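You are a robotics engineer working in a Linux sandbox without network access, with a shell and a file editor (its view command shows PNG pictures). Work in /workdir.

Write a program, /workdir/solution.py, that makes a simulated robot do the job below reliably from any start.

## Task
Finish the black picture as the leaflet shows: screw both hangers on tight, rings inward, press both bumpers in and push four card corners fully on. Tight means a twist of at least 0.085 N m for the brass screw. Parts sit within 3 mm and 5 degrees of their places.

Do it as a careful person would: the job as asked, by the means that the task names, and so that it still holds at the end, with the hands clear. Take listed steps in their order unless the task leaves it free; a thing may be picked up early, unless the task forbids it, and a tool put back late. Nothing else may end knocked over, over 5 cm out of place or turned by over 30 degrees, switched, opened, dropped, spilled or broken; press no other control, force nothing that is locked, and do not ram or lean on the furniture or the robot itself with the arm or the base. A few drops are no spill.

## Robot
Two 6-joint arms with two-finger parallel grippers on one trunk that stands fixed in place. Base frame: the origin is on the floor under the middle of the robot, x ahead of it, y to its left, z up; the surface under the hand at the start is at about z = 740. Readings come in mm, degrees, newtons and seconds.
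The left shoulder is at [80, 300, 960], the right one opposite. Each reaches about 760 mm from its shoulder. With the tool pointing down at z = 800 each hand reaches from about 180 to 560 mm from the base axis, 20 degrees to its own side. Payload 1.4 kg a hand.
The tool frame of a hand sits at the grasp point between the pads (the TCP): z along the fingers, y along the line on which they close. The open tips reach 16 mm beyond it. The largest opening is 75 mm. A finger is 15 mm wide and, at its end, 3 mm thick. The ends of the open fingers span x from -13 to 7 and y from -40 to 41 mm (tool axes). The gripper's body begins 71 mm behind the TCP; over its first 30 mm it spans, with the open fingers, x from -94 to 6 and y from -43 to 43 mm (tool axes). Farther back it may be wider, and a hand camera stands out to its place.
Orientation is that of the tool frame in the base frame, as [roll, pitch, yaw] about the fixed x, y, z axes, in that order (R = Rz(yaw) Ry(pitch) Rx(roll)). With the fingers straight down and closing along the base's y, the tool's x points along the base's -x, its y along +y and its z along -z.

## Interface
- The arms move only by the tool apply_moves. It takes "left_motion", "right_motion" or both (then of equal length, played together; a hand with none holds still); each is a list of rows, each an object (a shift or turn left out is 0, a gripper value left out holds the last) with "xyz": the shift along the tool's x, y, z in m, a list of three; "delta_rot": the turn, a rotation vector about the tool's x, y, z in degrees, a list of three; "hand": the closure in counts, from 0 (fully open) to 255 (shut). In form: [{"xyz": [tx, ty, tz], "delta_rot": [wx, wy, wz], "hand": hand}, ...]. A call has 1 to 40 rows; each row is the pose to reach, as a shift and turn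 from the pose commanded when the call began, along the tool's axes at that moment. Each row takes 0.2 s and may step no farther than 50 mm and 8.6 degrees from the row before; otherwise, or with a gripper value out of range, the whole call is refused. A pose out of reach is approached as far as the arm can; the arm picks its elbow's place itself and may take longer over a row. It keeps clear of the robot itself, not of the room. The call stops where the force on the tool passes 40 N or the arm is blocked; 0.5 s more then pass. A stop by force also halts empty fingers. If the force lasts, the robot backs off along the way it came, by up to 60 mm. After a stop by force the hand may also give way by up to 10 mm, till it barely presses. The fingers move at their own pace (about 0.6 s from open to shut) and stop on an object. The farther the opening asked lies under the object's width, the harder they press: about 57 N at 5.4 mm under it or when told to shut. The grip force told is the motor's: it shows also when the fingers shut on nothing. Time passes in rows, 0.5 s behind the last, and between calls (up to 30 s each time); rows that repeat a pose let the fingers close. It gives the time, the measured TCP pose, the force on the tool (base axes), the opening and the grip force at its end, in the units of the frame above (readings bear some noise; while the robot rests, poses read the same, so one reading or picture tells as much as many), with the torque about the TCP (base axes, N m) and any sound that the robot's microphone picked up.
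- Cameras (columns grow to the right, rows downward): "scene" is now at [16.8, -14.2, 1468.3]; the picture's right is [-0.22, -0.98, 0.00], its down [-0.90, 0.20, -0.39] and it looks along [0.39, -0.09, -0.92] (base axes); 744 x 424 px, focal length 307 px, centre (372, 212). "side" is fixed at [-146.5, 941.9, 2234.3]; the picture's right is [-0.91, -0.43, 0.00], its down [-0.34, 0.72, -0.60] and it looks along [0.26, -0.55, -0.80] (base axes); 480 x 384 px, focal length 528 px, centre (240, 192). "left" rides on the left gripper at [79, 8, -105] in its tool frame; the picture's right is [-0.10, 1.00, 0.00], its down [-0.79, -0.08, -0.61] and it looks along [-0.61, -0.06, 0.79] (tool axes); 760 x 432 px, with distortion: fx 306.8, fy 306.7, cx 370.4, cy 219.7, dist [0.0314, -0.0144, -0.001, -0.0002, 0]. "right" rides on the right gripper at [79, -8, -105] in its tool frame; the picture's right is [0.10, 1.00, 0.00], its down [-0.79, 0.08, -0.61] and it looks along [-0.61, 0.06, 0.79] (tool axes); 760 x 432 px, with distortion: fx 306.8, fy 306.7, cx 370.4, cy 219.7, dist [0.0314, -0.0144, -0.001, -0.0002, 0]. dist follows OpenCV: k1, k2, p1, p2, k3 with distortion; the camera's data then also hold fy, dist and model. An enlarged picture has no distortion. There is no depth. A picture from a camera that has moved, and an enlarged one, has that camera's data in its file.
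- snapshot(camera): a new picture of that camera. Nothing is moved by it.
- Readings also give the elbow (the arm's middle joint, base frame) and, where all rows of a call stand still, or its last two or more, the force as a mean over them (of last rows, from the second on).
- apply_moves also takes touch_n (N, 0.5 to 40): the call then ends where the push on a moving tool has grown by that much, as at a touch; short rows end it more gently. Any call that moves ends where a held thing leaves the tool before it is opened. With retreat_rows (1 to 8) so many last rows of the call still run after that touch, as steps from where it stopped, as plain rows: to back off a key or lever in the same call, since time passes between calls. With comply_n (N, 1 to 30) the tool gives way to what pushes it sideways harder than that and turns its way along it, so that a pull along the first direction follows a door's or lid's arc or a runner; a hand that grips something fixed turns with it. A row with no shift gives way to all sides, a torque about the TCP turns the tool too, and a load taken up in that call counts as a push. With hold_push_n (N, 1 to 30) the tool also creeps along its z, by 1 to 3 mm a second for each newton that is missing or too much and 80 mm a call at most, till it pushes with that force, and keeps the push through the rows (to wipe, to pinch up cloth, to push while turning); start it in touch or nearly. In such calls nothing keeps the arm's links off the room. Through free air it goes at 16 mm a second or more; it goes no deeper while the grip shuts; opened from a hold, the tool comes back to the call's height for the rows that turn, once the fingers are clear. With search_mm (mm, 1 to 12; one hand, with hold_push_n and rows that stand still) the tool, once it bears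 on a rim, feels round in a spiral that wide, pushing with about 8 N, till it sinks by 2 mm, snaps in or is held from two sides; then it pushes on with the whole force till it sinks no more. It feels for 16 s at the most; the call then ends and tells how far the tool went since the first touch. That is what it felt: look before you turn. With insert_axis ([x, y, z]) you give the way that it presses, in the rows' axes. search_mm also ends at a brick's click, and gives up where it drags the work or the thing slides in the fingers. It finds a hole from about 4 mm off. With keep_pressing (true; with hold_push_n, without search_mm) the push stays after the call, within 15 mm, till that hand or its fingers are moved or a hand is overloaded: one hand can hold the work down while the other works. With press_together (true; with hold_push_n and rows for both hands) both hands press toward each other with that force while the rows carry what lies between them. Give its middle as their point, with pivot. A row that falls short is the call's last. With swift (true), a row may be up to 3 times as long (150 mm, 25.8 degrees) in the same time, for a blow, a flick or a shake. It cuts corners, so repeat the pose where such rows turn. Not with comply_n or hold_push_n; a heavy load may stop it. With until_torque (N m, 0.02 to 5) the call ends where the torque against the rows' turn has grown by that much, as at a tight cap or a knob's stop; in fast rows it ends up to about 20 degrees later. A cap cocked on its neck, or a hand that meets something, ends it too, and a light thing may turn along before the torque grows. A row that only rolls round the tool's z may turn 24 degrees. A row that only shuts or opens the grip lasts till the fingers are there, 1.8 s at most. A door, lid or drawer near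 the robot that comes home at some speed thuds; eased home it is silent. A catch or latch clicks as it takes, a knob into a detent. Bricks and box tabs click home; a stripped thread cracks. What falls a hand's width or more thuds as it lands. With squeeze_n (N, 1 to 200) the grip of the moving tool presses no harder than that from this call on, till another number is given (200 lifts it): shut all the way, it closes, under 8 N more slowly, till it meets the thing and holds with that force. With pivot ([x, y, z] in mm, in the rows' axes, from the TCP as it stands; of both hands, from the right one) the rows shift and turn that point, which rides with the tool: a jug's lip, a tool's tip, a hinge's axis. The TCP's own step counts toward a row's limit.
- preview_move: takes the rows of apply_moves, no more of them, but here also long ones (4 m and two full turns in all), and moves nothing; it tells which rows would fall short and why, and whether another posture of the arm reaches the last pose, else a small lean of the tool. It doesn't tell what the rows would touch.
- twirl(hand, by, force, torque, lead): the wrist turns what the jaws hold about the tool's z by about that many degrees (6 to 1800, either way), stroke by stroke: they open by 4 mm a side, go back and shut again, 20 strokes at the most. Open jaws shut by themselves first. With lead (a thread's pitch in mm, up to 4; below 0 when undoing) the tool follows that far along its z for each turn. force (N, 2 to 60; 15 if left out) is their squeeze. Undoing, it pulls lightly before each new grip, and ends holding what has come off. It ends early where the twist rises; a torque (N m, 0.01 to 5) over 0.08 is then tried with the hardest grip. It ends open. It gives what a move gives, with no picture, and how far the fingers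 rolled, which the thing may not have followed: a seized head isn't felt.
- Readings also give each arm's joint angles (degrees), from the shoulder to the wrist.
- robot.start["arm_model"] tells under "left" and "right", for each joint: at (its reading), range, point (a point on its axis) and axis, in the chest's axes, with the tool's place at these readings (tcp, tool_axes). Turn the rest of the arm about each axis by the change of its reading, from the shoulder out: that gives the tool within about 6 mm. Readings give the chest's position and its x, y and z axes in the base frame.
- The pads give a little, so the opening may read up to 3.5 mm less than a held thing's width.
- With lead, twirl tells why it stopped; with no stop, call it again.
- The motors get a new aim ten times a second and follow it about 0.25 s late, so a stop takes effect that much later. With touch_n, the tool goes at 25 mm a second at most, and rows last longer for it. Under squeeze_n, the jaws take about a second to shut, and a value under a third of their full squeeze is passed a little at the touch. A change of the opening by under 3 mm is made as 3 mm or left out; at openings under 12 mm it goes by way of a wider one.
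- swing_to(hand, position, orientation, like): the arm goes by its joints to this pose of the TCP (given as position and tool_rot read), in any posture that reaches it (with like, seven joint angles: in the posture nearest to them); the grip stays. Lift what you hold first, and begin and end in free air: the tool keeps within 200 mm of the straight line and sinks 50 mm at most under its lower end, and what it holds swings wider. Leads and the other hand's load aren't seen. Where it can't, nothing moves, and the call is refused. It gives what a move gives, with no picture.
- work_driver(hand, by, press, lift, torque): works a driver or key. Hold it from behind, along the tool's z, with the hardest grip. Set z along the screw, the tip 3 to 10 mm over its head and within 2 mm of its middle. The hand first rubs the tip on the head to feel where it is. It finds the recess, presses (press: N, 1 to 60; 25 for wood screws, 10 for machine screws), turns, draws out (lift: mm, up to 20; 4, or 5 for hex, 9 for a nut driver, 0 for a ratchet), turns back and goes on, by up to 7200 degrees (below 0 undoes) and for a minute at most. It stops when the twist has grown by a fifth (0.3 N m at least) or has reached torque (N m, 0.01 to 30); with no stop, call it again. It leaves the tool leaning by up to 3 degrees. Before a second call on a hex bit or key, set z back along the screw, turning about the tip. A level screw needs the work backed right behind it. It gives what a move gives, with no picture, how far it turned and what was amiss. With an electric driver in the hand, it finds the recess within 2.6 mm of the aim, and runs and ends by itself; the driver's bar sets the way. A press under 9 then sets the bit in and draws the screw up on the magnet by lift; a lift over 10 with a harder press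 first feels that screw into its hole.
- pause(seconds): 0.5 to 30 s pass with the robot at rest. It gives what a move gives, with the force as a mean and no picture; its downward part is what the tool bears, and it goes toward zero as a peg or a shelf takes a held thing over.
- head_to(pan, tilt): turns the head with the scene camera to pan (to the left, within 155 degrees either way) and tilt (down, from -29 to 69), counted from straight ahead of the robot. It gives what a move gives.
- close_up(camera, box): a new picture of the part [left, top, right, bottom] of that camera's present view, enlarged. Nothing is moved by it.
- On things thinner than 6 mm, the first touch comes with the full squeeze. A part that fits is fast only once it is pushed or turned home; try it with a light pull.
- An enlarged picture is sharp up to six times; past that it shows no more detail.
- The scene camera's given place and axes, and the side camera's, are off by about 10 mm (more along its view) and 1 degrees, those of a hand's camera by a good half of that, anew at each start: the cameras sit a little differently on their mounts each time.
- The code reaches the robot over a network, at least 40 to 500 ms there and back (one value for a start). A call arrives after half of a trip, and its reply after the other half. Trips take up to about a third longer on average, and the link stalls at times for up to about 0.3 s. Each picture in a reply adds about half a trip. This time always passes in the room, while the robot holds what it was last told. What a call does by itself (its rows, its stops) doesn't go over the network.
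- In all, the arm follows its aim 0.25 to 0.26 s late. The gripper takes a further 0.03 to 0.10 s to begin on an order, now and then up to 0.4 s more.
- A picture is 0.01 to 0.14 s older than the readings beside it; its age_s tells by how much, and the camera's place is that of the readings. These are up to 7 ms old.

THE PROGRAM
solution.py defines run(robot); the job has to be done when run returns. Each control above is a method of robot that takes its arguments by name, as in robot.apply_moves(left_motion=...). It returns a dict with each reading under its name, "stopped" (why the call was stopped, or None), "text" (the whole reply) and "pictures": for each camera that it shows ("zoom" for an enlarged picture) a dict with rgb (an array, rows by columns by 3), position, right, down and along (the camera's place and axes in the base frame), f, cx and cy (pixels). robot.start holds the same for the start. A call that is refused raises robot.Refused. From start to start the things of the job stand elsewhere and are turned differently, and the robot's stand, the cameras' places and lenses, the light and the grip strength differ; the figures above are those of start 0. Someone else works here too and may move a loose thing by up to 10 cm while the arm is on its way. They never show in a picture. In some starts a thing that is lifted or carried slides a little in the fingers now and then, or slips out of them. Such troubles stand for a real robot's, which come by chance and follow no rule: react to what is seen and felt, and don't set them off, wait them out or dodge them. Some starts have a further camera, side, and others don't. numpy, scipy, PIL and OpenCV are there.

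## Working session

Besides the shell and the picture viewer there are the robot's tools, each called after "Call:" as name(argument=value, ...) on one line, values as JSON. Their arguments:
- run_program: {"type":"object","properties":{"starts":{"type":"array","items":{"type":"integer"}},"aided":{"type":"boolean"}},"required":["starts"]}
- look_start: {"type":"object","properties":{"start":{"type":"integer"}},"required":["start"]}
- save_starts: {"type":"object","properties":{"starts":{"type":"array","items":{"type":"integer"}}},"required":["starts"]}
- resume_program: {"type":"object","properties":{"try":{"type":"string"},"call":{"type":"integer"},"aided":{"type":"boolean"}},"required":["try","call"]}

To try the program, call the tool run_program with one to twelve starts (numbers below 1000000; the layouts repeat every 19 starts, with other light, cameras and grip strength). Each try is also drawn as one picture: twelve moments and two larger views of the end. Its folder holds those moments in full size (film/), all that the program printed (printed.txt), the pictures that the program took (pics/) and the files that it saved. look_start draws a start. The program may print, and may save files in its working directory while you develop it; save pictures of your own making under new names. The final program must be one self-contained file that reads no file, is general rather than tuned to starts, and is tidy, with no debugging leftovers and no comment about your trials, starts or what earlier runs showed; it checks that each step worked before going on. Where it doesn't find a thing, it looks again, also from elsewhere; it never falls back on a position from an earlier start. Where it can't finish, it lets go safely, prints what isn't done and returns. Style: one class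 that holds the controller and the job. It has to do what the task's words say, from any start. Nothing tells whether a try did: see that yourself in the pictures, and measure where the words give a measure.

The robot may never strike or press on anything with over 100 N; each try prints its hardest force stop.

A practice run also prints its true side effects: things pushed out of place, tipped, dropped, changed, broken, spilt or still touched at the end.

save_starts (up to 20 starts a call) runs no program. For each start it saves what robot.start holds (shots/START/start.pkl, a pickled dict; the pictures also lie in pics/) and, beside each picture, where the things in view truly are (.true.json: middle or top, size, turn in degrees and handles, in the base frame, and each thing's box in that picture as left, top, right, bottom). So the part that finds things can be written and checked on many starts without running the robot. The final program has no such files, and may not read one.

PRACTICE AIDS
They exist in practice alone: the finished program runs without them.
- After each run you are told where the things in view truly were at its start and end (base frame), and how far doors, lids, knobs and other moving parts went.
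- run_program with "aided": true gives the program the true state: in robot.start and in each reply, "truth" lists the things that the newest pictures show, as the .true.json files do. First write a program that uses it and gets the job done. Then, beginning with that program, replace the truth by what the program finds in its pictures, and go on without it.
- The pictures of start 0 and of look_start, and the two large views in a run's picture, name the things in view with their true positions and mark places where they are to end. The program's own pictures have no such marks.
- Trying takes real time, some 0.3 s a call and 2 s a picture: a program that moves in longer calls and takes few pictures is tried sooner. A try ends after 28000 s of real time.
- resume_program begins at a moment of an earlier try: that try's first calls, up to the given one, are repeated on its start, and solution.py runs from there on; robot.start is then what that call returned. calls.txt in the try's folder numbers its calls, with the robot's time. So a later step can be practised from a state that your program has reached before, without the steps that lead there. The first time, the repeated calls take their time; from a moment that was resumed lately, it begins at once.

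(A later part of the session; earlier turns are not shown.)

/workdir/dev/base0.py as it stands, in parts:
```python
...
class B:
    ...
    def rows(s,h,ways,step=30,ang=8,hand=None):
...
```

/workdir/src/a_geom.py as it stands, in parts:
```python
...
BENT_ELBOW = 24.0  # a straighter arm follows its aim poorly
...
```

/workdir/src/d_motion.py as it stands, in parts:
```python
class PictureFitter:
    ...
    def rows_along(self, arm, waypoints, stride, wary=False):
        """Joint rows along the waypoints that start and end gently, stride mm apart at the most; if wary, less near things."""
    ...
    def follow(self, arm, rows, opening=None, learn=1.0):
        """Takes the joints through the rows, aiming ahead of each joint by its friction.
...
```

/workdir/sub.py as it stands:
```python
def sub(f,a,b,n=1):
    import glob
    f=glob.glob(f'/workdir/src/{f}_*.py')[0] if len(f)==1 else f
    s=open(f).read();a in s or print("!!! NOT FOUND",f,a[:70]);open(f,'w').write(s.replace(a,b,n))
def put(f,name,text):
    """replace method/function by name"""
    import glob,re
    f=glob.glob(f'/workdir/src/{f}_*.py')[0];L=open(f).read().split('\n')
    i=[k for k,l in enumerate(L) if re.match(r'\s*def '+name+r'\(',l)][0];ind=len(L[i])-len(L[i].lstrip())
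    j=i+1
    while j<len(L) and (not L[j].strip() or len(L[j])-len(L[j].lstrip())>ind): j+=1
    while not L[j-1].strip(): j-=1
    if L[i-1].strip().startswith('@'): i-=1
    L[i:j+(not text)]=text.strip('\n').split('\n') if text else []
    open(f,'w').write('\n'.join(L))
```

```bash
cd /workdir && ls && cat mk.sh final.sh && cat /tmp/st.py && wc -l src/* solution.py && cat src/d_motion.py
```

```text
__pycache__
dev
final.sh
lg
lst.py
mk.sh
mont.py
out.txt
ov
pics
runs
shots
show.py
solution.py
src
start0
sub.py
#!/bin/bash
cd /workdir; cat src/[a-y]_*.py dev/hook.py "$@" > solution.py; python3 -m py_compile solution.py; date
#!/bin/bash
cd /workdir; cat src/*.py | grep -v '# DEV$' > solution.py; python3 -m py_compile solution.py; python3 -m pyflakes solution.py 2>/dev/null; wc -l solution.py; date
STAGES='msbc';MAXT=14
   185 src/a_geom.py
   195 src/b_shapes.py
   299 src/c_vision.py
   304 src/d_motion.py
   104 src/e_look.py
   124 src/f_survey.py
   110 src/g_plan.py
   340 src/h_handle.py
   205 src/i_find.py
   188 src/j_driver.py
   321 src/k_job.py
   165 src/l_whole.py
     4 src/z_run.py
  2658 solution.py
  5202 total
class PictureFitter:
    """The robot's controller and the job."""

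    def __init__(self, robot):
        self.robot = robot
        self.reply = robot.start
        self.arms = [self.new_arm('right', -1), self.new_arm('left', 1)]
        self.lenses = dict(robot.start['pictures'])
        self.boxes = {}
        self.parts = []
        self.let_downs = []
        self.snags = []
        self.setbacks = 0
        self.upset = False
        self.picture = None
        self.scene_pose = None
        self.bare = None
        self.random = np.random.default_rng(0)
        self.take_in(robot.start)

    # ------------------------------------------------------------ readings

    def new_arm(self, name, side):
        picture = self.robot.start['pictures'].get(name) or self.robot.snapshot(camera=name)['pictures'][name]
        read = self.read_pose(name)
        return Record(name=name, side=side, mount=inverse(read) @ self.given_pose(picture),
                      faults=FAULT_MEAN.copy(), sightings=[], finger_sighting=None, calibrated=False,
                      order=read, aim=arm_joints(side, read), slack=np.zeros(6), stiction=STICTION.copy(), held=None,
                      grip=None, weight=0.0, pressing=np.zeros(6), rest=np.array([52.0 * side, -22, 112, 84, 0, -20 * side]))

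    @staticmethod
    def given_pose(picture):
        return pose_of(picture['position'], np.c_[picture['right'], picture['down'], picture['along']])

    def read_pose(self, name):
        axes = Rotation.from_euler('xyz', self.reply[name + '_tool_rot'], degrees=True).as_matrix()
        return pose_of(self.reply[name + '_position'], axes)

    def take_in(self, reply):
        self.reply = reply
        for arm in self.arms:
            arm.joints = arm_joints(arm.side, self.read_pose(arm.name))
            arm.opening = reply[arm.name + '_grip_width']
            arm.force = np.array(reply[arm.name + '_contact_force'])

    def other(self, arm):
        return self.arms[arm is self.arms[0]]

    def tool(self, arm, joints=None, faults=None, slack=0.0):
        """Where the tool truly is at these joint readings, by default the present ones."""
        faults = arm.faults if faults is None else faults
        joints, slack, pressing = (arm.joints, arm.slack[0], arm.pressing) if joints is None else (joints, slack, 0.0)
        true = joints + joint_errors(arm.side, faults, joints, slack, self.burden(arm, joints) + pressing)
        return foot_pose(arm.side, faults) @ arm_frames(arm.side, true)[0]

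    def camera(self, arm):
        """The true pose of the hand's camera in tool axes."""
        return arm.mount @ twist(arm.faults[MOUNT])

    def joints_for(self, arm, tool):
        """The joint readings at which the tool truly has this pose."""
        true = arm_joints(arm.side, inverse(foot_pose(arm.side, arm.faults)) @ tool)
        rough = true - joint_errors(arm.side, arm.faults, true)
        return true - joint_errors(arm.side, arm.faults, rough, 0.0, self.burden(arm, rough))

    # ------------------------------------------------------------ free space

    def set_box(self, name, pose, low, high):
        low, high = np.array(low, float), np.array(high, float)
        self.boxes[name] = (inverse(pose @ shift(*(low + high) / 2)), (high - low) / 2)

    @staticmethod
    def box_distance(box, points):
        beyond = np.abs(points @ box[0][:3, :3].T + box[0][:3, 3]) - box[1]
        outside = np.maximum(beyond, 0)
        deepest = np.maximum(np.maximum(beyond[..., 0], beyond[..., 1]), beyond[..., 2])
        return np.sqrt(np.einsum('...i,...i', outside, outside)) + np.minimum(deepest, 0)

    @staticmethod
    def limit_margin(joints):
        return np.minimum(joints - JOINT_LOW, JOINT_HIGH - joints).min(-1)

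    def spheres(self, arm, joints, opening=None):
        """Centres and radii of spheres over the hand, the wrist and, as the last seven, the forearm."""
        tool, _, elbow, wrist = arm_frames(arm.side, joints + joint_errors(arm.side, arm.faults, joints))
        hand = hand_spheres(arm.side, arm.opening if opening is None else opening)
        motors = np.array([(0, 0, 0, 48), (45, 0, -35, 38), (55, 0, -WRIST, 42)])
        forearm = np.linspace(elbow, wrist[..., :3, 3], 7, endpoint=False, axis=-2)
        centres = np.concatenate([carry(tool, hand[:, :3]), carry(wrist, motors[:, :3]), forearm], -2)
        return centres, np.r_[hand[:, 3], motors[:, 3], 55, 50, np.full(5, 42)]

    def obstacles(self, ignore=()):
        """The boxes round everything known, but for the named things."""
        boxes = [box for name, box in self.boxes.items() if name not in ignore]
        for part in self.parts:
            if part.name not in ignore and part.pose is not None and not any(arm.held is part for arm in self.arms):
                for points in filter(len, (part.model.pieces[0], np.vstack([np.zeros((0, 3))] + part.model.pieces[1:]))):
                    axes = part.pose @ RING_PLANE if part.model is HANGER and len(points) > 8 else part.pose
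                    local = carry(inverse(axes) @ part.pose, points)
                    boxes.append((inverse(axes @ shift(*(local.min(0) + local.max(0)) / 2)), np.ptp(local, axis=0) / 2))
        return boxes

    def clearance(self, arm, joints, opening=None, ignore=(), loaded=False, fine=False):
        """For each row of joints, how far the arm keeps from everything known; below 0 it doesn't fit.

        For fine work, the other arm is taken to be parked and the fingertips' distances count several times.
        """
        joints = np.atleast_2d(joints)
        result = np.full(len(joints), -99.0)
        valid = np.flatnonzero(self.limit_margin(joints) > 0)
        if len(valid) == 0:
            return result
        joints = joints[valid]
        centres, radii = self.spheres(arm, joints, opening)
        room = (self.box_distance(SHELF, centres) - radii).min(1)
        _, shoulder, elbow, _ = arm_frames(arm.side, joints)
        bulk = np.flatnonzero(radii[:-7] > 9)
        for point in [shoulder - (0, 0, 55), *np.linspace(shoulder, elbow, 5)]:
            room = np.minimum(room, (norm(centres[:, bulk] - point[:, None]) - radii[bulk] - 48).min(1))
        bulk = np.flatnonzero(radii > 9)
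        other = self.other(arm)
        for point, radius in zip(*self.spheres(other, other.rest if fine else other.joints)):
            if radius > 25:
                room = np.minimum(room, (norm(centres[:, bulk] - point) - radii[bulk] - radius - 45).min(1))
        centres = carry(foot_pose(arm.side, arm.faults), centres)
        if loaded and arm.held:
            load = arm.held.model.few
            centres = np.concatenate([centres, carry(self.tool(arm, joints) @ arm.grip, load)], 1)
            radii = np.r_[radii, np.ones(len(load))]
        gain = np.clip(20 / radii, 1, 8) if fine else 1
        for box in self.obstacles(ignore):
            near = np.flatnonzero(self.box_distance(box, centres[:, [0, 46, 52, 58, -1]]).min(1) < 170)
            if len(near):
                room[near] = np.minimum(room[near], ((self.box_distance(box, centres[near]) - radii) * gain).min(1))
        result[valid] = room
        return result

    def in_sight(self, eyes, point, ignore=(), margin=3):
        """Which of the eyes see the point past everything known."""
        line = np.linspace(point + 12 * unit(eyes - point), eyes, 40, axis=-2)
        boxes = [SHELF] + [box for name, box in self.boxes.items() if name not in ignore]
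        return np.min([self.box_distance(box, line).min(-1) for box in boxes], 0) > margin

    def plan_path(self, arm, goal):
        """Joint waypoints from here to the goal that keep well clear of everything known."""
        ends = np.clip([arm.joints, goal], JOINT_LOW + 0.1, JOINT_HIGH - 0.1)
        end_tools = self.tool(arm, ends)
        end_room = self.clearance(arm, ends, loaded=True)
        random = np.random.default_rng(0)
        for margin, count in ((18, 60), (12, 200), (5, 400)):
            margin += 0 if arm.calibrated else 25
            lifted = self.joints_for(arm, shift(z=np.array([25.0, 60, 120]))[:, None] @ end_tools).reshape(-1, 6)
            drawn = self.joints_for(arm, end_tools @ shift(z=np.array([-40.0, -100]))[:, None]).reshape(-1, 6)
            between = ends[0] + (ends[1] - ends[0]) * random.random((count, 6))
            between += random.normal((0, -12, 0, 0, 0, 0), (15, 25, 30, 30, 20, 20), (count, 6)) * random.random((count, 1))
            nodes = np.vstack([lifted, drawn, between])
            free = (self.limit_margin(nodes) > 2) & (nodes[:, 2] > BENT_ELBOW) & (self.clearance(arm, nodes, loaded=True) > margin)
            nodes = np.vstack([ends, nodes[free]])
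            cost = norm((nodes[:, None] - nodes) * (1.3, 1.2, 1, 1, 1, 1)) + 5
            cost[np.diag_indices(len(nodes))] = 0
            passed = set()
            for _ in range(400):
                before = dijkstra(cost, indices=0, return_predecessors=True)[1]
                route = [1]
                while route[0] > 0:
                    route.insert(0, before[route[0]])
                if route[0] < 0:
                    break
                legs = [leg for leg in zip(route, route[1:]) if leg not in passed]
                if not legs:
                    return nodes[route]
                a, b = legs[-1]
                leg = np.linspace(nodes[a], nodes[b], int(cost[a, b] / 2.5) + 2)
                away = norm(self.tool(arm, leg)[:, None, :3, 3] - end_tools[:, :3, 3])
                wanted = np.minimum(margin, (end_room - 1.5 + 0.12 * away).min(1))
                if (self.clearance(arm, leg, loaded=True) >= wanted).all():
                    passed.add((a, b))
                else:
                    cost[a, b] = cost[b, a] = 0
        return None

    # ------------------------------------------------------------ moving

    def send(self, arm, aims, opening=None, **options):
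        """Plays joint aims as rows. Tells whether they all ran."""
        aims = np.vstack([arm.aim, np.clip(aims, JOINT_LOW + 0.3, JOINT_HIGH - 0.3)])
        poses = arm_frames(arm.side, aims)[0]
        counts = 1 + (norm(gap(poses[1:], poses[:-1]).reshape(-1, 2, 3)) / LONGEST_ROW).max(1).astype(int)
        aims = np.vstack([np.linspace(a, b, count + 1)[1:] for a, b, count in zip(aims, aims[1:], counts)])
        for first in range(0, len(aims), 40):
            batch = aims[first:first + 40]
            poses = inverse(arm_frames(arm.side, arm.aim)[0]) @ arm_frames(arm.side, batch)[0]
            rows = [{'xyz': (step[:3] / 1000).tolist(), 'delta_rot': step[3:].tolist()}
                    for step in gap(poses, np.eye(4)).round(4)]
            if opening is not None:
                rows[0]['hand'] = round(255 * (1 - opening / FULL_OPENING))
            self.take_in(self.robot.apply_moves(**{arm.name + '_motion': rows}, **options))
            if self.reply['stopped'] or 'out of reach' in self.reply['text']:
                arm.order, arm.aim, arm.slack, arm.pressing = self.read_pose(arm.name), arm.joints, np.zeros(6), np.zeros(6)
                return False
            arm.order, arm.aim = arm.order @ poses[-1], batch[-1]
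        return True

    def rows_along(self, arm, waypoints, stride, wary=False):
        """Joint rows along the waypoints that start and end gently, stride mm apart at the most; if wary, less near things."""
        fine = np.vstack([np.linspace(a, b, 30) for a, b in zip(waypoints, waypoints[1:])])
        poses = arm_frames(arm.side, fine)[0]
        steps = gap(poses[1:], poses[:-1])
        stride = np.clip(self.clearance(arm, fine[1:], loaded=True), 17, stride) if wary else stride
        spent = np.r_[0, np.cumsum(np.maximum(norm(steps[:, :3]) / stride, norm(steps[:, 3:]) / np.minimum(7, stride / 2)))]
        ease = min(0.4, spent[-1] / 4)
        marks = np.linspace(ease, spent[-1] - ease, int(np.ceil(spent[-1] - 2 * ease)) + 1)
        marks = np.r_[marks, spent[-1]] if spent[-1] > 1 else spent[-1:]
        return np.array([np.interp(marks, spent, column) for column in fine.T]).T

    @staticmethod
    def burden(arm, joints):
        """The joint torques that bear the load in the hand."""
        if not arm.weight:
            return np.zeros(6)
        return force_torques(arm.side, joints, carry(arm.grip, arm.held.model.middle), (0, 0, arm.weight))

    def droop(self, arm, joints):
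        """By how much the joints must aim beyond their place to bear the load in the hand."""
        return self.burden(arm, joints) / STIFFNESS

    def push(self, arm, tool, point, force, stride=10.0, hold=0):
        """Aims the joints so that the tool, were it at this pose, would press with the force at its point."""
        joints = self.joints_for(arm, tool)
        arm.pressing = force_torques(arm.side, joints, point, np.array(force, float))
        aim = joints + self.droop(arm, joints) + arm.pressing * (1 / STIFFNESS + np.r_[0, arm.faults[SAG], 0])
        return self.send(arm, np.vstack([self.rows_along(arm, [arm.aim, aim], stride)] + [aim] * hold))

    def follow(self, arm, rows, opening=None, learn=1.0):
        """Takes the joints through the rows, aiming ahead of each joint by its friction.

        Learn is the share of the lag at the end that later aims make up for: none where the way may end in a touch.
        """
        slacks, slack, before = [], arm.slack, arm.joints
        for row in rows:
            slack, before = np.where(np.abs(row - before) > 0.015, np.sign(row - before), slack), row
            slacks.append(slack)
        aims = rows + np.array(slacks) * arm.stiction + self.droop(arm, rows)
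        lead_in = self.rows_along(arm, [arm.aim, aims[0]], 40)[:-1]
        reversed_by, arm.pressing = slack - arm.slack, np.zeros(6)
        if not self.send(arm, np.vstack([lead_in, aims, aims[-1], aims[-1]]), opening):
            return False
        arm.slack = slack
        lag = rows[-1] - arm.joints
        learn *= 7 / max(7, norm(gap(*arm_frames(arm.side, np.array([rows[-1], arm.joints]))[0]) * (1, 1, 1, 3, 3, 3)))
        arm.stiction = np.clip(arm.stiction + 0.03 * learn * np.clip(lag, -0.4, 0.4) * reversed_by, 0.08, 0.8)
        arm.aim = arm.aim + learn * (arm.joints + slack * arm.stiction + self.droop(arm, arm.joints) - arm.aim)
        return True

    def travel(self, arm, goal, opening=None):
        """Goes to the joint goal by a free way. The lag that was learned at the last place is forgotten."""
        path, aim = self.plan_path(arm, goal), arm_joints(arm.side, arm.order)
        if path is None:
            return False
        arm.aim = aim if np.abs(aim - arm.aim).max() < 10 else arm.aim
        return self.follow(arm, self.rows_along(arm, path, 36 if arm.held else 42, wary=True), opening)

    def glide(self, arm, *tools, stride=12.0, opening=None, learn=1.0):
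        """Goes in straight lines through the tool poses."""
        tools = [self.tool(arm), *tools]
        poses = [stepped(a, gap(b, a) * share) for a, b in zip(tools, tools[1:]) for share in (0.25, 0.5, 0.75, 1)]
        path = np.vstack([arm.joints, self.joints_for(arm, np.array(poses))])
        return self.follow(arm, self.rows_along(arm, path, stride), opening, learn)

    def swoop(self, arm, tool, point, height, learn):
        """Comes down to that height over the tool pose, turning a little about the point so that no joint sticks."""
        end = shift(z=height) @ tool
        out = unit(arm_frames(arm.side, arm.joints)[3][:3, 3] * (1, 1, 0) - (80, 300 * arm.side, 0))
        twists = [np.r_[0, 0, 12, 2 * out + pitch * np.cross((0, 0, 1), out) + (0, 0, 2)] for pitch in (1, -1)]
        starts = np.array([stepped(tool @ shift(*point), step) for step in twists]) @ shift(*-point)
        turns = np.abs(self.joints_for(arm, starts) - self.joints_for(arm, tool))[:, 1:4].min(1)
        return self.glide(arm, starts[turns.argmax()], end, stride=2.2, learn=learn)

    def settle(self, arm, tool, point, tolerance, weights=(1, 1, 0.4)):
        """Nudges the tool until its point (tool axes) is where it would be at the given pose. Gives the error left."""
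        goal, weights = tool @ shift(*point), np.r_[weights, 0.25, 0.25, 0.25]
        for attempt in range(20):
            error = gap(goal, self.tool(arm) @ shift(*point)) * weights
            if max(norm(error[:3]), 1.5 * norm(error[3:])) < tolerance * (1 + attempt / 16) or attempt == 19:
                return norm(error[:3])
            poses = self.tool(arm, arm.joints + np.vstack([np.zeros(6), 0.1 * np.eye(6)])) @ shift(*point)
            slopes = (gap(poses[1:], poses[0]) * weights * 10).T
            aim = arm.aim + 0.8 * np.linalg.solve(slopes.T @ slopes + 0.08 * np.eye(6), slopes.T @ error)
            if np.abs(aim - arm.joints - self.droop(arm, arm.joints)).max() > 2.5:
                return norm(error[:3])
            self.send(arm, np.array([aim, aim]))

    def nudge(self, arm, step, stride=2.5):
        """Shifts the aim by a small step from where it is."""
        change = self.joints_for(arm, shift(*step) @ self.tool(arm)) - self.joints_for(arm, self.tool(arm))
        return self.send(arm, self.rows_along(arm, [arm.aim, arm.aim + change], stride))

    def set_jaws(self, arm, opening, squeeze=200.0):
        self.send(arm, np.array([arm.aim] * 2), min(opening, FULL_OPENING), squeeze_n=squeeze)

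    def park(self, arm):
        """Folds the arm away, out of the scene camera's view and the other arm's way."""
        return np.abs(arm.joints - arm.rest).max() < 4 or self.travel(arm, arm.rest) or self.travel(arm, arm.rest)
```

```bash
cd /workdir && cat src/e_look.py && cat src/l_whole.py src/z_run.py
```

```text
    # ------------------------------------------------------------ cameras

    def look(self, arm=None, points=None):
        """A view from the hand's camera or, with no arm, the scene camera; enlarged round the points."""
        name = arm.name if arm else 'scene'
        pose = self.tool(arm) @ self.camera(arm) if arm else self.scene_pose
        if points is None:
            picture = self.lenses[name] = self.robot.snapshot(camera=name)['pictures'][name]
        else:
            whole = view_of(self.lenses[name], pose)
            pixels, size = project(whole, points), np.array(whole.image.shape[1::-1])
            pixels = np.clip(pixels, 0, size)
            half = size / 2 * np.clip((np.ptp(pixels, axis=0) / size).max(), 1 / 6, 0.95)
            centre = np.clip((pixels.min(0) + pixels.max(0)) / 2, half, size - half)
            box = np.rint(np.r_[centre - half, centre + half]).astype(int).tolist()
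            picture = self.robot.close_up(camera=name, box=box)['pictures']['zoom']
        view = view_of(picture, self.given_pose(picture) if pose is None else pose)
        if arm:
            fingers = [(FINGER + (0, arm.opening / 2, 0)) * (1, sign, 1) for sign in (1, -1)]
            hide(view, [carry(self.tool(arm), piece) for piece in fingers + [PALM]], 2 if arm.finger_sighting else 12)
        return view

    def look_at(self, arm, point, reach):
        return self.look(arm, point + reach * np.vstack([np.eye(3), -np.eye(3), 0.58 * brick(*[(-1, 1)] * 3)]))

    def viewpoints(self, arm, point, distances, rise, ignore=()):
        """Free joint postures at which the hand's camera sees the point, rise degrees above its axis."""
        bearing, slope, roll, distance = (grid.ravel() for grid in np.meshgrid(
            np.arange(-180.0, 180, 20), np.arange(0.0, 66, 13), (-25.0, 0, 25), distances))
        cameras = (shift(*point) @ turn('z', bearing) @ turn('x', 180 - slope) @ turn('z', roll)
                   @ shift(z=-distance) @ turn('x', -rise))
        joints = self.joints_for(arm, cameras @ inverse(self.camera(arm)))
        good = np.flatnonzero((self.limit_margin(joints) > 5) & (joints[:, 2] > BENT_ELBOW))
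        good = good[self.clearance(arm, joints[good]) > (12 if arm.calibrated else 45)]
        good = good[self.in_sight(cameras[good, :3, 3], point, ignore)]
        return joints[good], cameras[good]

    @staticmethod
    def effort(arm, joints):
        return norm(joints - arm.joints)

    # ------------------------------------------------------------ calibration

    def sight_picture(self, arm):
        """Measures where the hand's camera sees the picture, and corrects the arm's model by it."""
        view = self.look(arm, carry(self.picture, 1.1 * PICTURE.points) if arm.sightings else None)
        guesses = [stepped(self.picture, (0, 0, z, 0, 0, yaw)) for z in range(-24, 25, 12) for yaw in range(-9, 10, 3)]
        starts = [self.picture] + [match[1] for match in search(view, PICTURE, guesses, 60, 3.0, 5)]
        fit = max((align(view, PICTURE, start, spread(20, 20, 20, 6, 6, 6), (18, 12, 8, 5, 3, 2)) for start in starts),
                  key=lambda fit: fit.score)
        if fit.score < 0.65 or fit.seen < 0.4:
            return False
        fit = align(view, TAPED_PICTURE, fit.pose, spread(20, 20, 20, 6, 6, 6), (3, 2, 2))
        arm.sightings.append(Record(joints=arm.joints, slack=arm.slack[0], seen=inverse(view.pose) @ fit.pose,
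                                    place=self.picture, weight=whitener(fit.doubt + ARM_SCATTER)))
        self.fit_faults(arm)
        return True

    def sight_fingers(self, arm):
        """Measures where the hand's camera sees its own open fingertips."""
        view = self.look(arm, carry(self.tool(arm), brick((-5, 15), (-58, 58), (0, 20))))
        view.pose, view.hidden[:] = arm.mount, 0
        starts = search(view, FINGERS, shift(*np.outer(arm.mount[:3, 3], np.arange(-0.18, 0.19, 0.012))), 24, 0.5, 3, 1)
        fit = max((align(view, FINGERS, start, spread(8, 8, 8, 1, 1, 1), (12, 8, 5, 3, 2)) for _, start in starts),
                  key=lambda fit: fit.score)
        if fit.score > 0.4:
            arm.finger_sighting = Record(seen=inverse(arm.mount) @ fit.pose,
                                         weight=whitener(fit.doubt + spread(0.05, 0.05, 0.05, 0.7, 1.5, 0.4)))
            self.fit_faults(arm)

    def fit_faults(self, arm):
        joints, slack, seen, place, weight = (np.array([getattr(sighting, key) for sighting in arm.sightings])
                                              for key in ('joints', 'slack', 'seen', 'place', 'weight'))

        def misfit(faults):
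            mount = arm.mount @ twist(faults[MOUNT])
            errors = gap(self.tool(arm, joints, faults, slack) @ mount @ seen, place)
            parts = [np.einsum('nij,nj->ni', weight, errors).ravel(), (faults - FAULT_MEAN) / FAULT_SPREAD]
            if arm.finger_sighting:
                parts.append(arm.finger_sighting.weight @ gap(mount @ arm.finger_sighting.seen, np.eye(4)))
            return np.concatenate(parts)

        arm.faults = least_squares(misfit, arm.faults, x_scale=FAULT_SPREAD, loss='soft_l1', f_scale=2.5,
                                   ftol=1e-4, max_nfev=30).x

    def calibrate(self, arm):
        """Learns the arm's faults from views of the picture in postures as unlike as may be."""
        self.park(self.other(arm))
        visited = []
        for _ in range(12):
            joints, cameras = self.viewpoints(arm, self.picture[:3, 3], (250.0, 310.0), 8)
            if visited:
                novelty = norm((joints[:, None] - visited) * (2, 1.5, 1, 1, 1.5, 0.7)).min(1)
                merit = np.minimum(novelty, 90) - 0.2 * self.effort(arm, joints)
            else:
                merit = -self.effort(arm, joints) - 200 * cameras[:, 2, 2]
            visited.append(joints[merit.argmax()])
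            if self.travel(arm, visited[-1], FULL_OPENING) and self.sight_picture(arm) and not arm.finger_sighting:
                self.sight_fingers(arm)
            arm.calibrated = len(arm.sightings) >= 3 and bool(arm.finger_sighting)
            if len(arm.sightings) >= 6 and arm.calibrated:
                break
        return arm.calibrated

    # ------------------------------------------------------------ the whole job

    def review(self, part, guess=None):
        """Checks with the scene camera that the part is where it is taken or guessed to be, and places it anew."""
        if self.hangs(part):
            return self.check_seat(part)
        model, pose = part.model, part.pose if guess is None else guess
        middle, poses = carry(pose, model.middle), [pose]
        view = self.mask_parts(self.mask_room(self.look_at(None, middle, model.radius + 10)), part)
        if model is SCREW and norm((pose - self.picture @ part.seat)[:2, 3]) < 2.5:
            model, poses = SCREW_HEAD, self.picture @ part.seat @ shift(z=-np.linspace(0, SCREW_TRAVEL, 7))
        reach, turns = (0.4 * model.radius, np.arange(-30.0, 31, 6)) if len(poses) == 1 else (0.8, (0.0,))
        fit = max((self.refit(view, model, start, reach, ON_LEVEL, turns) for start in poses),
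                  key=lambda fit: fit.score - 0.1 * norm((fit.pose - poses[0])[:2, 3]))
        print('   review', part.name, gap(fit.pose, pose), round(fit.score, 2), round(fit.seen, 2), 'v', view.index)  # DEV
        if fit.seen > 0.45:
            part.pose, part.hint = fit.pose if fit.score > 0.5 else None, middle

    def put_back(self, arm):
        """Empties the hand: what it holds goes back to where it came from, unless it may be in its hole."""
        part = arm.held
        if not self.holding(arm):
            part.pose, part.hint, arm.held, arm.weight = None, carry(self.tool(arm), (0, 0, 10)), None, 0.0
            self.set_jaws(arm, arm.hold.width + 12)
            return
        if part is self.driver:
            self.stow_driver(arm)
            return
        pose, seat = self.tool(arm) @ arm.grip, self.picture @ part.seat
        away = (pose - seat)[:3, 3]
        if part.model is CORNER and norm(away) < 60 and away[2] < 15:
            way = unit(pose[:3, 2] * (1, 1, 0))
            self.glide(arm, shift(*way * max(0, (carry(seat, CORNER_TIP) - pose[:3, 3]) @ way + 8)) @ self.tool(arm), stride=4)
        if part.model is CORNER or norm(away[:2]) > 3 or away[2] > 3:
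            if norm((arm.source - self.tool(arm))[:3, 3]) > 15:
                self.approach(arm, [self.backed(arm.source, 25), self.backed(arm.source, 40)])
                self.swoop(arm, arm.source, arm.grip[:3, 3], 7, 1)
            self.glide(arm, shift(z=0.5) @ arm.source, stride=3, learn=0)
        self.let_go(arm, None)

    def recover(self):
        """Puts back what is held, clears the view and finds again what the hands were near."""
        hands = np.array([self.tool(arm)[:3, 3] for arm in self.arms])
        for arm in self.arms:
            if arm.held:
                self.put_back(arm)
        for arm in self.arms:
            if not self.park(arm):
                self.glide(arm, self.backed(self.tool(arm), 30))
                self.park(arm)
        self.require(self.track_picture(5) or self.track_picture(120), 'the picture is not seen to lie level')
        for part in self.parts:
            seat = carry(self.picture @ part.seat, part.model.middle)
            if part.pose is not None and not part.tight and norm(hands - part.pose[:3, 3]).min() < 110:
                self.review(part)
            if part.model is CORNER and (part.pose is None or part.pose[2, 3] < PICTURE_Z - 30 and norm(hands - seat).min() < 110):
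                self.check_seat(part)
            elif part.pose is None and norm(part.hint - seat) < 35:
                self.review(part, self.picture @ part.seat)
        if any(part.pose is None for part in self.parts):
            for place in self.litter()[:3]:
                self.examine(place, self.parts, 0.17 + 0.1 * min(self.let_down_at(place), 1))
        for part in self.parts:
            missed = norm(hands - part.hint).min() < 15 and part.hint[2] < self.level_under(part.hint[None])[0] + 35
            if part.pose is None and (missed or self.let_down_at(part.hint)):
                self.examine(part.hint, [part], 0.15)
        lost = [part for part in self.parts if part.pose is None]
        for group in ([part for part in lost if (part.model is CORNER) == large] for large in (False, True)):
            if group:
                self.scan(group, by_hand=True)

    def give_up(self, arm):
        """Lowers what the hand holds till it bears on something, and lets it go."""
        tool = self.tool(arm)
        drop = carry(tool @ arm.grip, arm.held.model.few)[:, 2].min() - TABLE_Z
        way = self.joints_for(arm, shift(z=np.linspace(0, -drop, 9)) @ tool)
        self.send(arm, self.rows_along(arm, way, 5), touch_n=3)
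        self.let_go(arm, None)

    def attempt(self, step, part, tries=6):
        """Does the step, over again if it goes wrong."""
        for _ in range(tries):
            try:
                if self.upset or part.pose is None:
                    self.recover()
                self.upset, self.setbacks = False, part.setbacks
                print('STEP', step.__name__, part.name, '#', self.robot.n, self.robot.clock)  # DEV
                return step(part)
            except Exception as trouble:
                print(f'{part.name}: {trouble}')
                if not isinstance(trouble, RuntimeError): traceback.print_exc(file=sys.stdout)  # DEV
                trouble_seen(self)  # DEV
                self.upset = True
                part.setbacks += 1

    def list_parts(self):
        """The parts that the leaflet asks for, each with its seat in the picture's axes."""
        seats = [(HANGER, shift(*hole) @ turn('z', -90 * np.sign(hole[1]))) for hole in SCREW_HOLES]
        seats += [(SCREW, shift(*hole, -1)) for hole in SCREW_HOLES] + [(BUMPER, shift(*hole, -6)) for hole in BUMPER_HOLES]
        seats += [(CORNER, corner_seat(quadrant)) for quadrant in sorted(QUADRANTS, reverse=True)]
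        for model, seat in seats:
            row = ('upper ' if seat[0, 3] > 0 else 'lower ') * (model is CORNER)
            self.parts.append(Record(name=f'{row}{"left" if seat[1, 3] > 0 else "right"} {model.name}', model=model, seat=seat,
                                     pose=None, hint=self.boards[model is CORNER][:3, 3], setbacks=0, relays=0, tight=False))
        for hanger, screw in zip(self.kind(HANGER), self.kind(SCREW)):
            screw.hanger = hanger

    def kind(self, *models):
        return [part for part in self.parts if part.model in models]

    def done(self, part):
        return part.tight if part.model in (SCREW, BUMPER) else self.sits(part, 3, 5)

    def clear_view(self):
        for arm in self.arms:
            self.require(not arm.held and self.park(arm), 'the hands are not clear')

    def inspect(self, part):
        """Looks at the fitted part once more, with the hands clear."""
        self.require(part.pose is not None, f'no {part.model.name} is found')
        self.clear_view()
        self.track_picture(5)
        self.review(part)

    def prepare(self):
        """Finds everything, learns the arms' faults and gets the picture within reach."""
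        self.require(self.survey(), 'the picture, the boards and the driver are not all found')
        self.list_parts()
        self.scan(self.kind(HANGER, SCREW, BUMPER))
        self.scan(self.kind(CORNER))
        for arm in self.arms[::-1]:
            self.require(self.calibrate(arm), f"the {arm.name} hand's camera does not find the picture")
        checkpoint(self)  # DEV
        self.attempt(self.draw_picture, Record(name='cradle', model=CRADLE, pose=self.picture, setbacks=0), 3)
        for arm in self.arms:
            self.park(arm)
        self.bare = self.back_shades()[0]

    def run(self):
        try:
            self.prepare()
        except (RuntimeError, self.robot.Refused) as trouble:
            print(f'Nothing is done: {trouble}.')
            return
        for _ in range(2):
            for step, model in ((self.mount_hanger, SCREW), (self.tighten, SCREW),
                                (self.fit_bumper, BUMPER), (self.fit_corner, CORNER)):
                for part in self.kind(model):
                    if skipped(self, step, part): continue  # DEV
                    if not self.done(part):
                        self.attempt(step, part)
                self.upset = self.upset or any(arm.held for arm in self.arms)
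            for part in self.kind(HANGER, CORNER):
                self.attempt(self.inspect, part, 2)
            undone = [part.name for part in self.parts if not self.done(part)]
            undone += [f'putting back the {arm.held.name}' for arm in self.arms if arm.held]
            if not undone:
                print('The picture is finished.')
                return
            if STAGES != 'msbc': break  # DEV
        for arm in self.arms:
            if arm.held:
                self.give_up(arm)
            self.park(arm)
        print('Not done:', ', '.join(undone))


def run(robot):
    PictureFitter(robot).run()
```

```bash
cd /workdir && python3 - <<'E'
exec(open('/workdir/sub.py').read())
sub('d', """        return self.follow(arm, self.rows_along(arm, path, 36 if arm.held else 42, wary=True), opening)
""", """        rows = self.rows_along(arm, path, 36 if arm.held else 42, wary=True)
        return self.follow(arm, np.vstack([rows] + [rows[-1]] * (3 if goal[2] < 2 * BENT_ELBOW else 0)), opening)
""")
E
echo "STAGES='msbc';MAXT=14" > /tmp/st.py; ./mk.sh dev/full.py /tmp/st.py; timeout 200 python3 dev/t_move.py 2>&1 | tail -5; cat dev/full.py; nproc; free -g | head -2
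```

```text
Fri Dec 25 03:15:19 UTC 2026
180 ('right', np.float64(110.0), np.float64(0.58), True)
180 ('left', np.float64(55.0), np.float64(1.02), True)
180 ('right', np.float64(0.0), np.float64(1.18), False)
270 ('right', np.float64(60.0), np.float64(0.53), True)
270 ('left', np.float64(0.0), np.float64(1.18), False)
STAGES='msbc';MAXT=8
def skipped(job,step,part): return {'mount_hanger':'m','tighten':'s','fit_bumper':'b','fit_corner':'c'}[step.__name__] not in STAGES
def trouble_seen(job):
    print('TROUBLE');checkpoint(job);job.troubles=getattr(job,'troubles',0)+1
    if job.troubles>=MAXT: raise KeyError('too many troubles')
def experiment(robot):
    job=PictureFitter(robot)
    try: job.run()
    finally:
        checkpoint(job)
        for p in job.parts: print('FINAL',p.name,None if p.pose is None else job.offset(p),p.setbacks);true_offset(job,p)
2
               total        used        free      shared  buff/cache   available
Mem:               3           0           3           0           0           3
```

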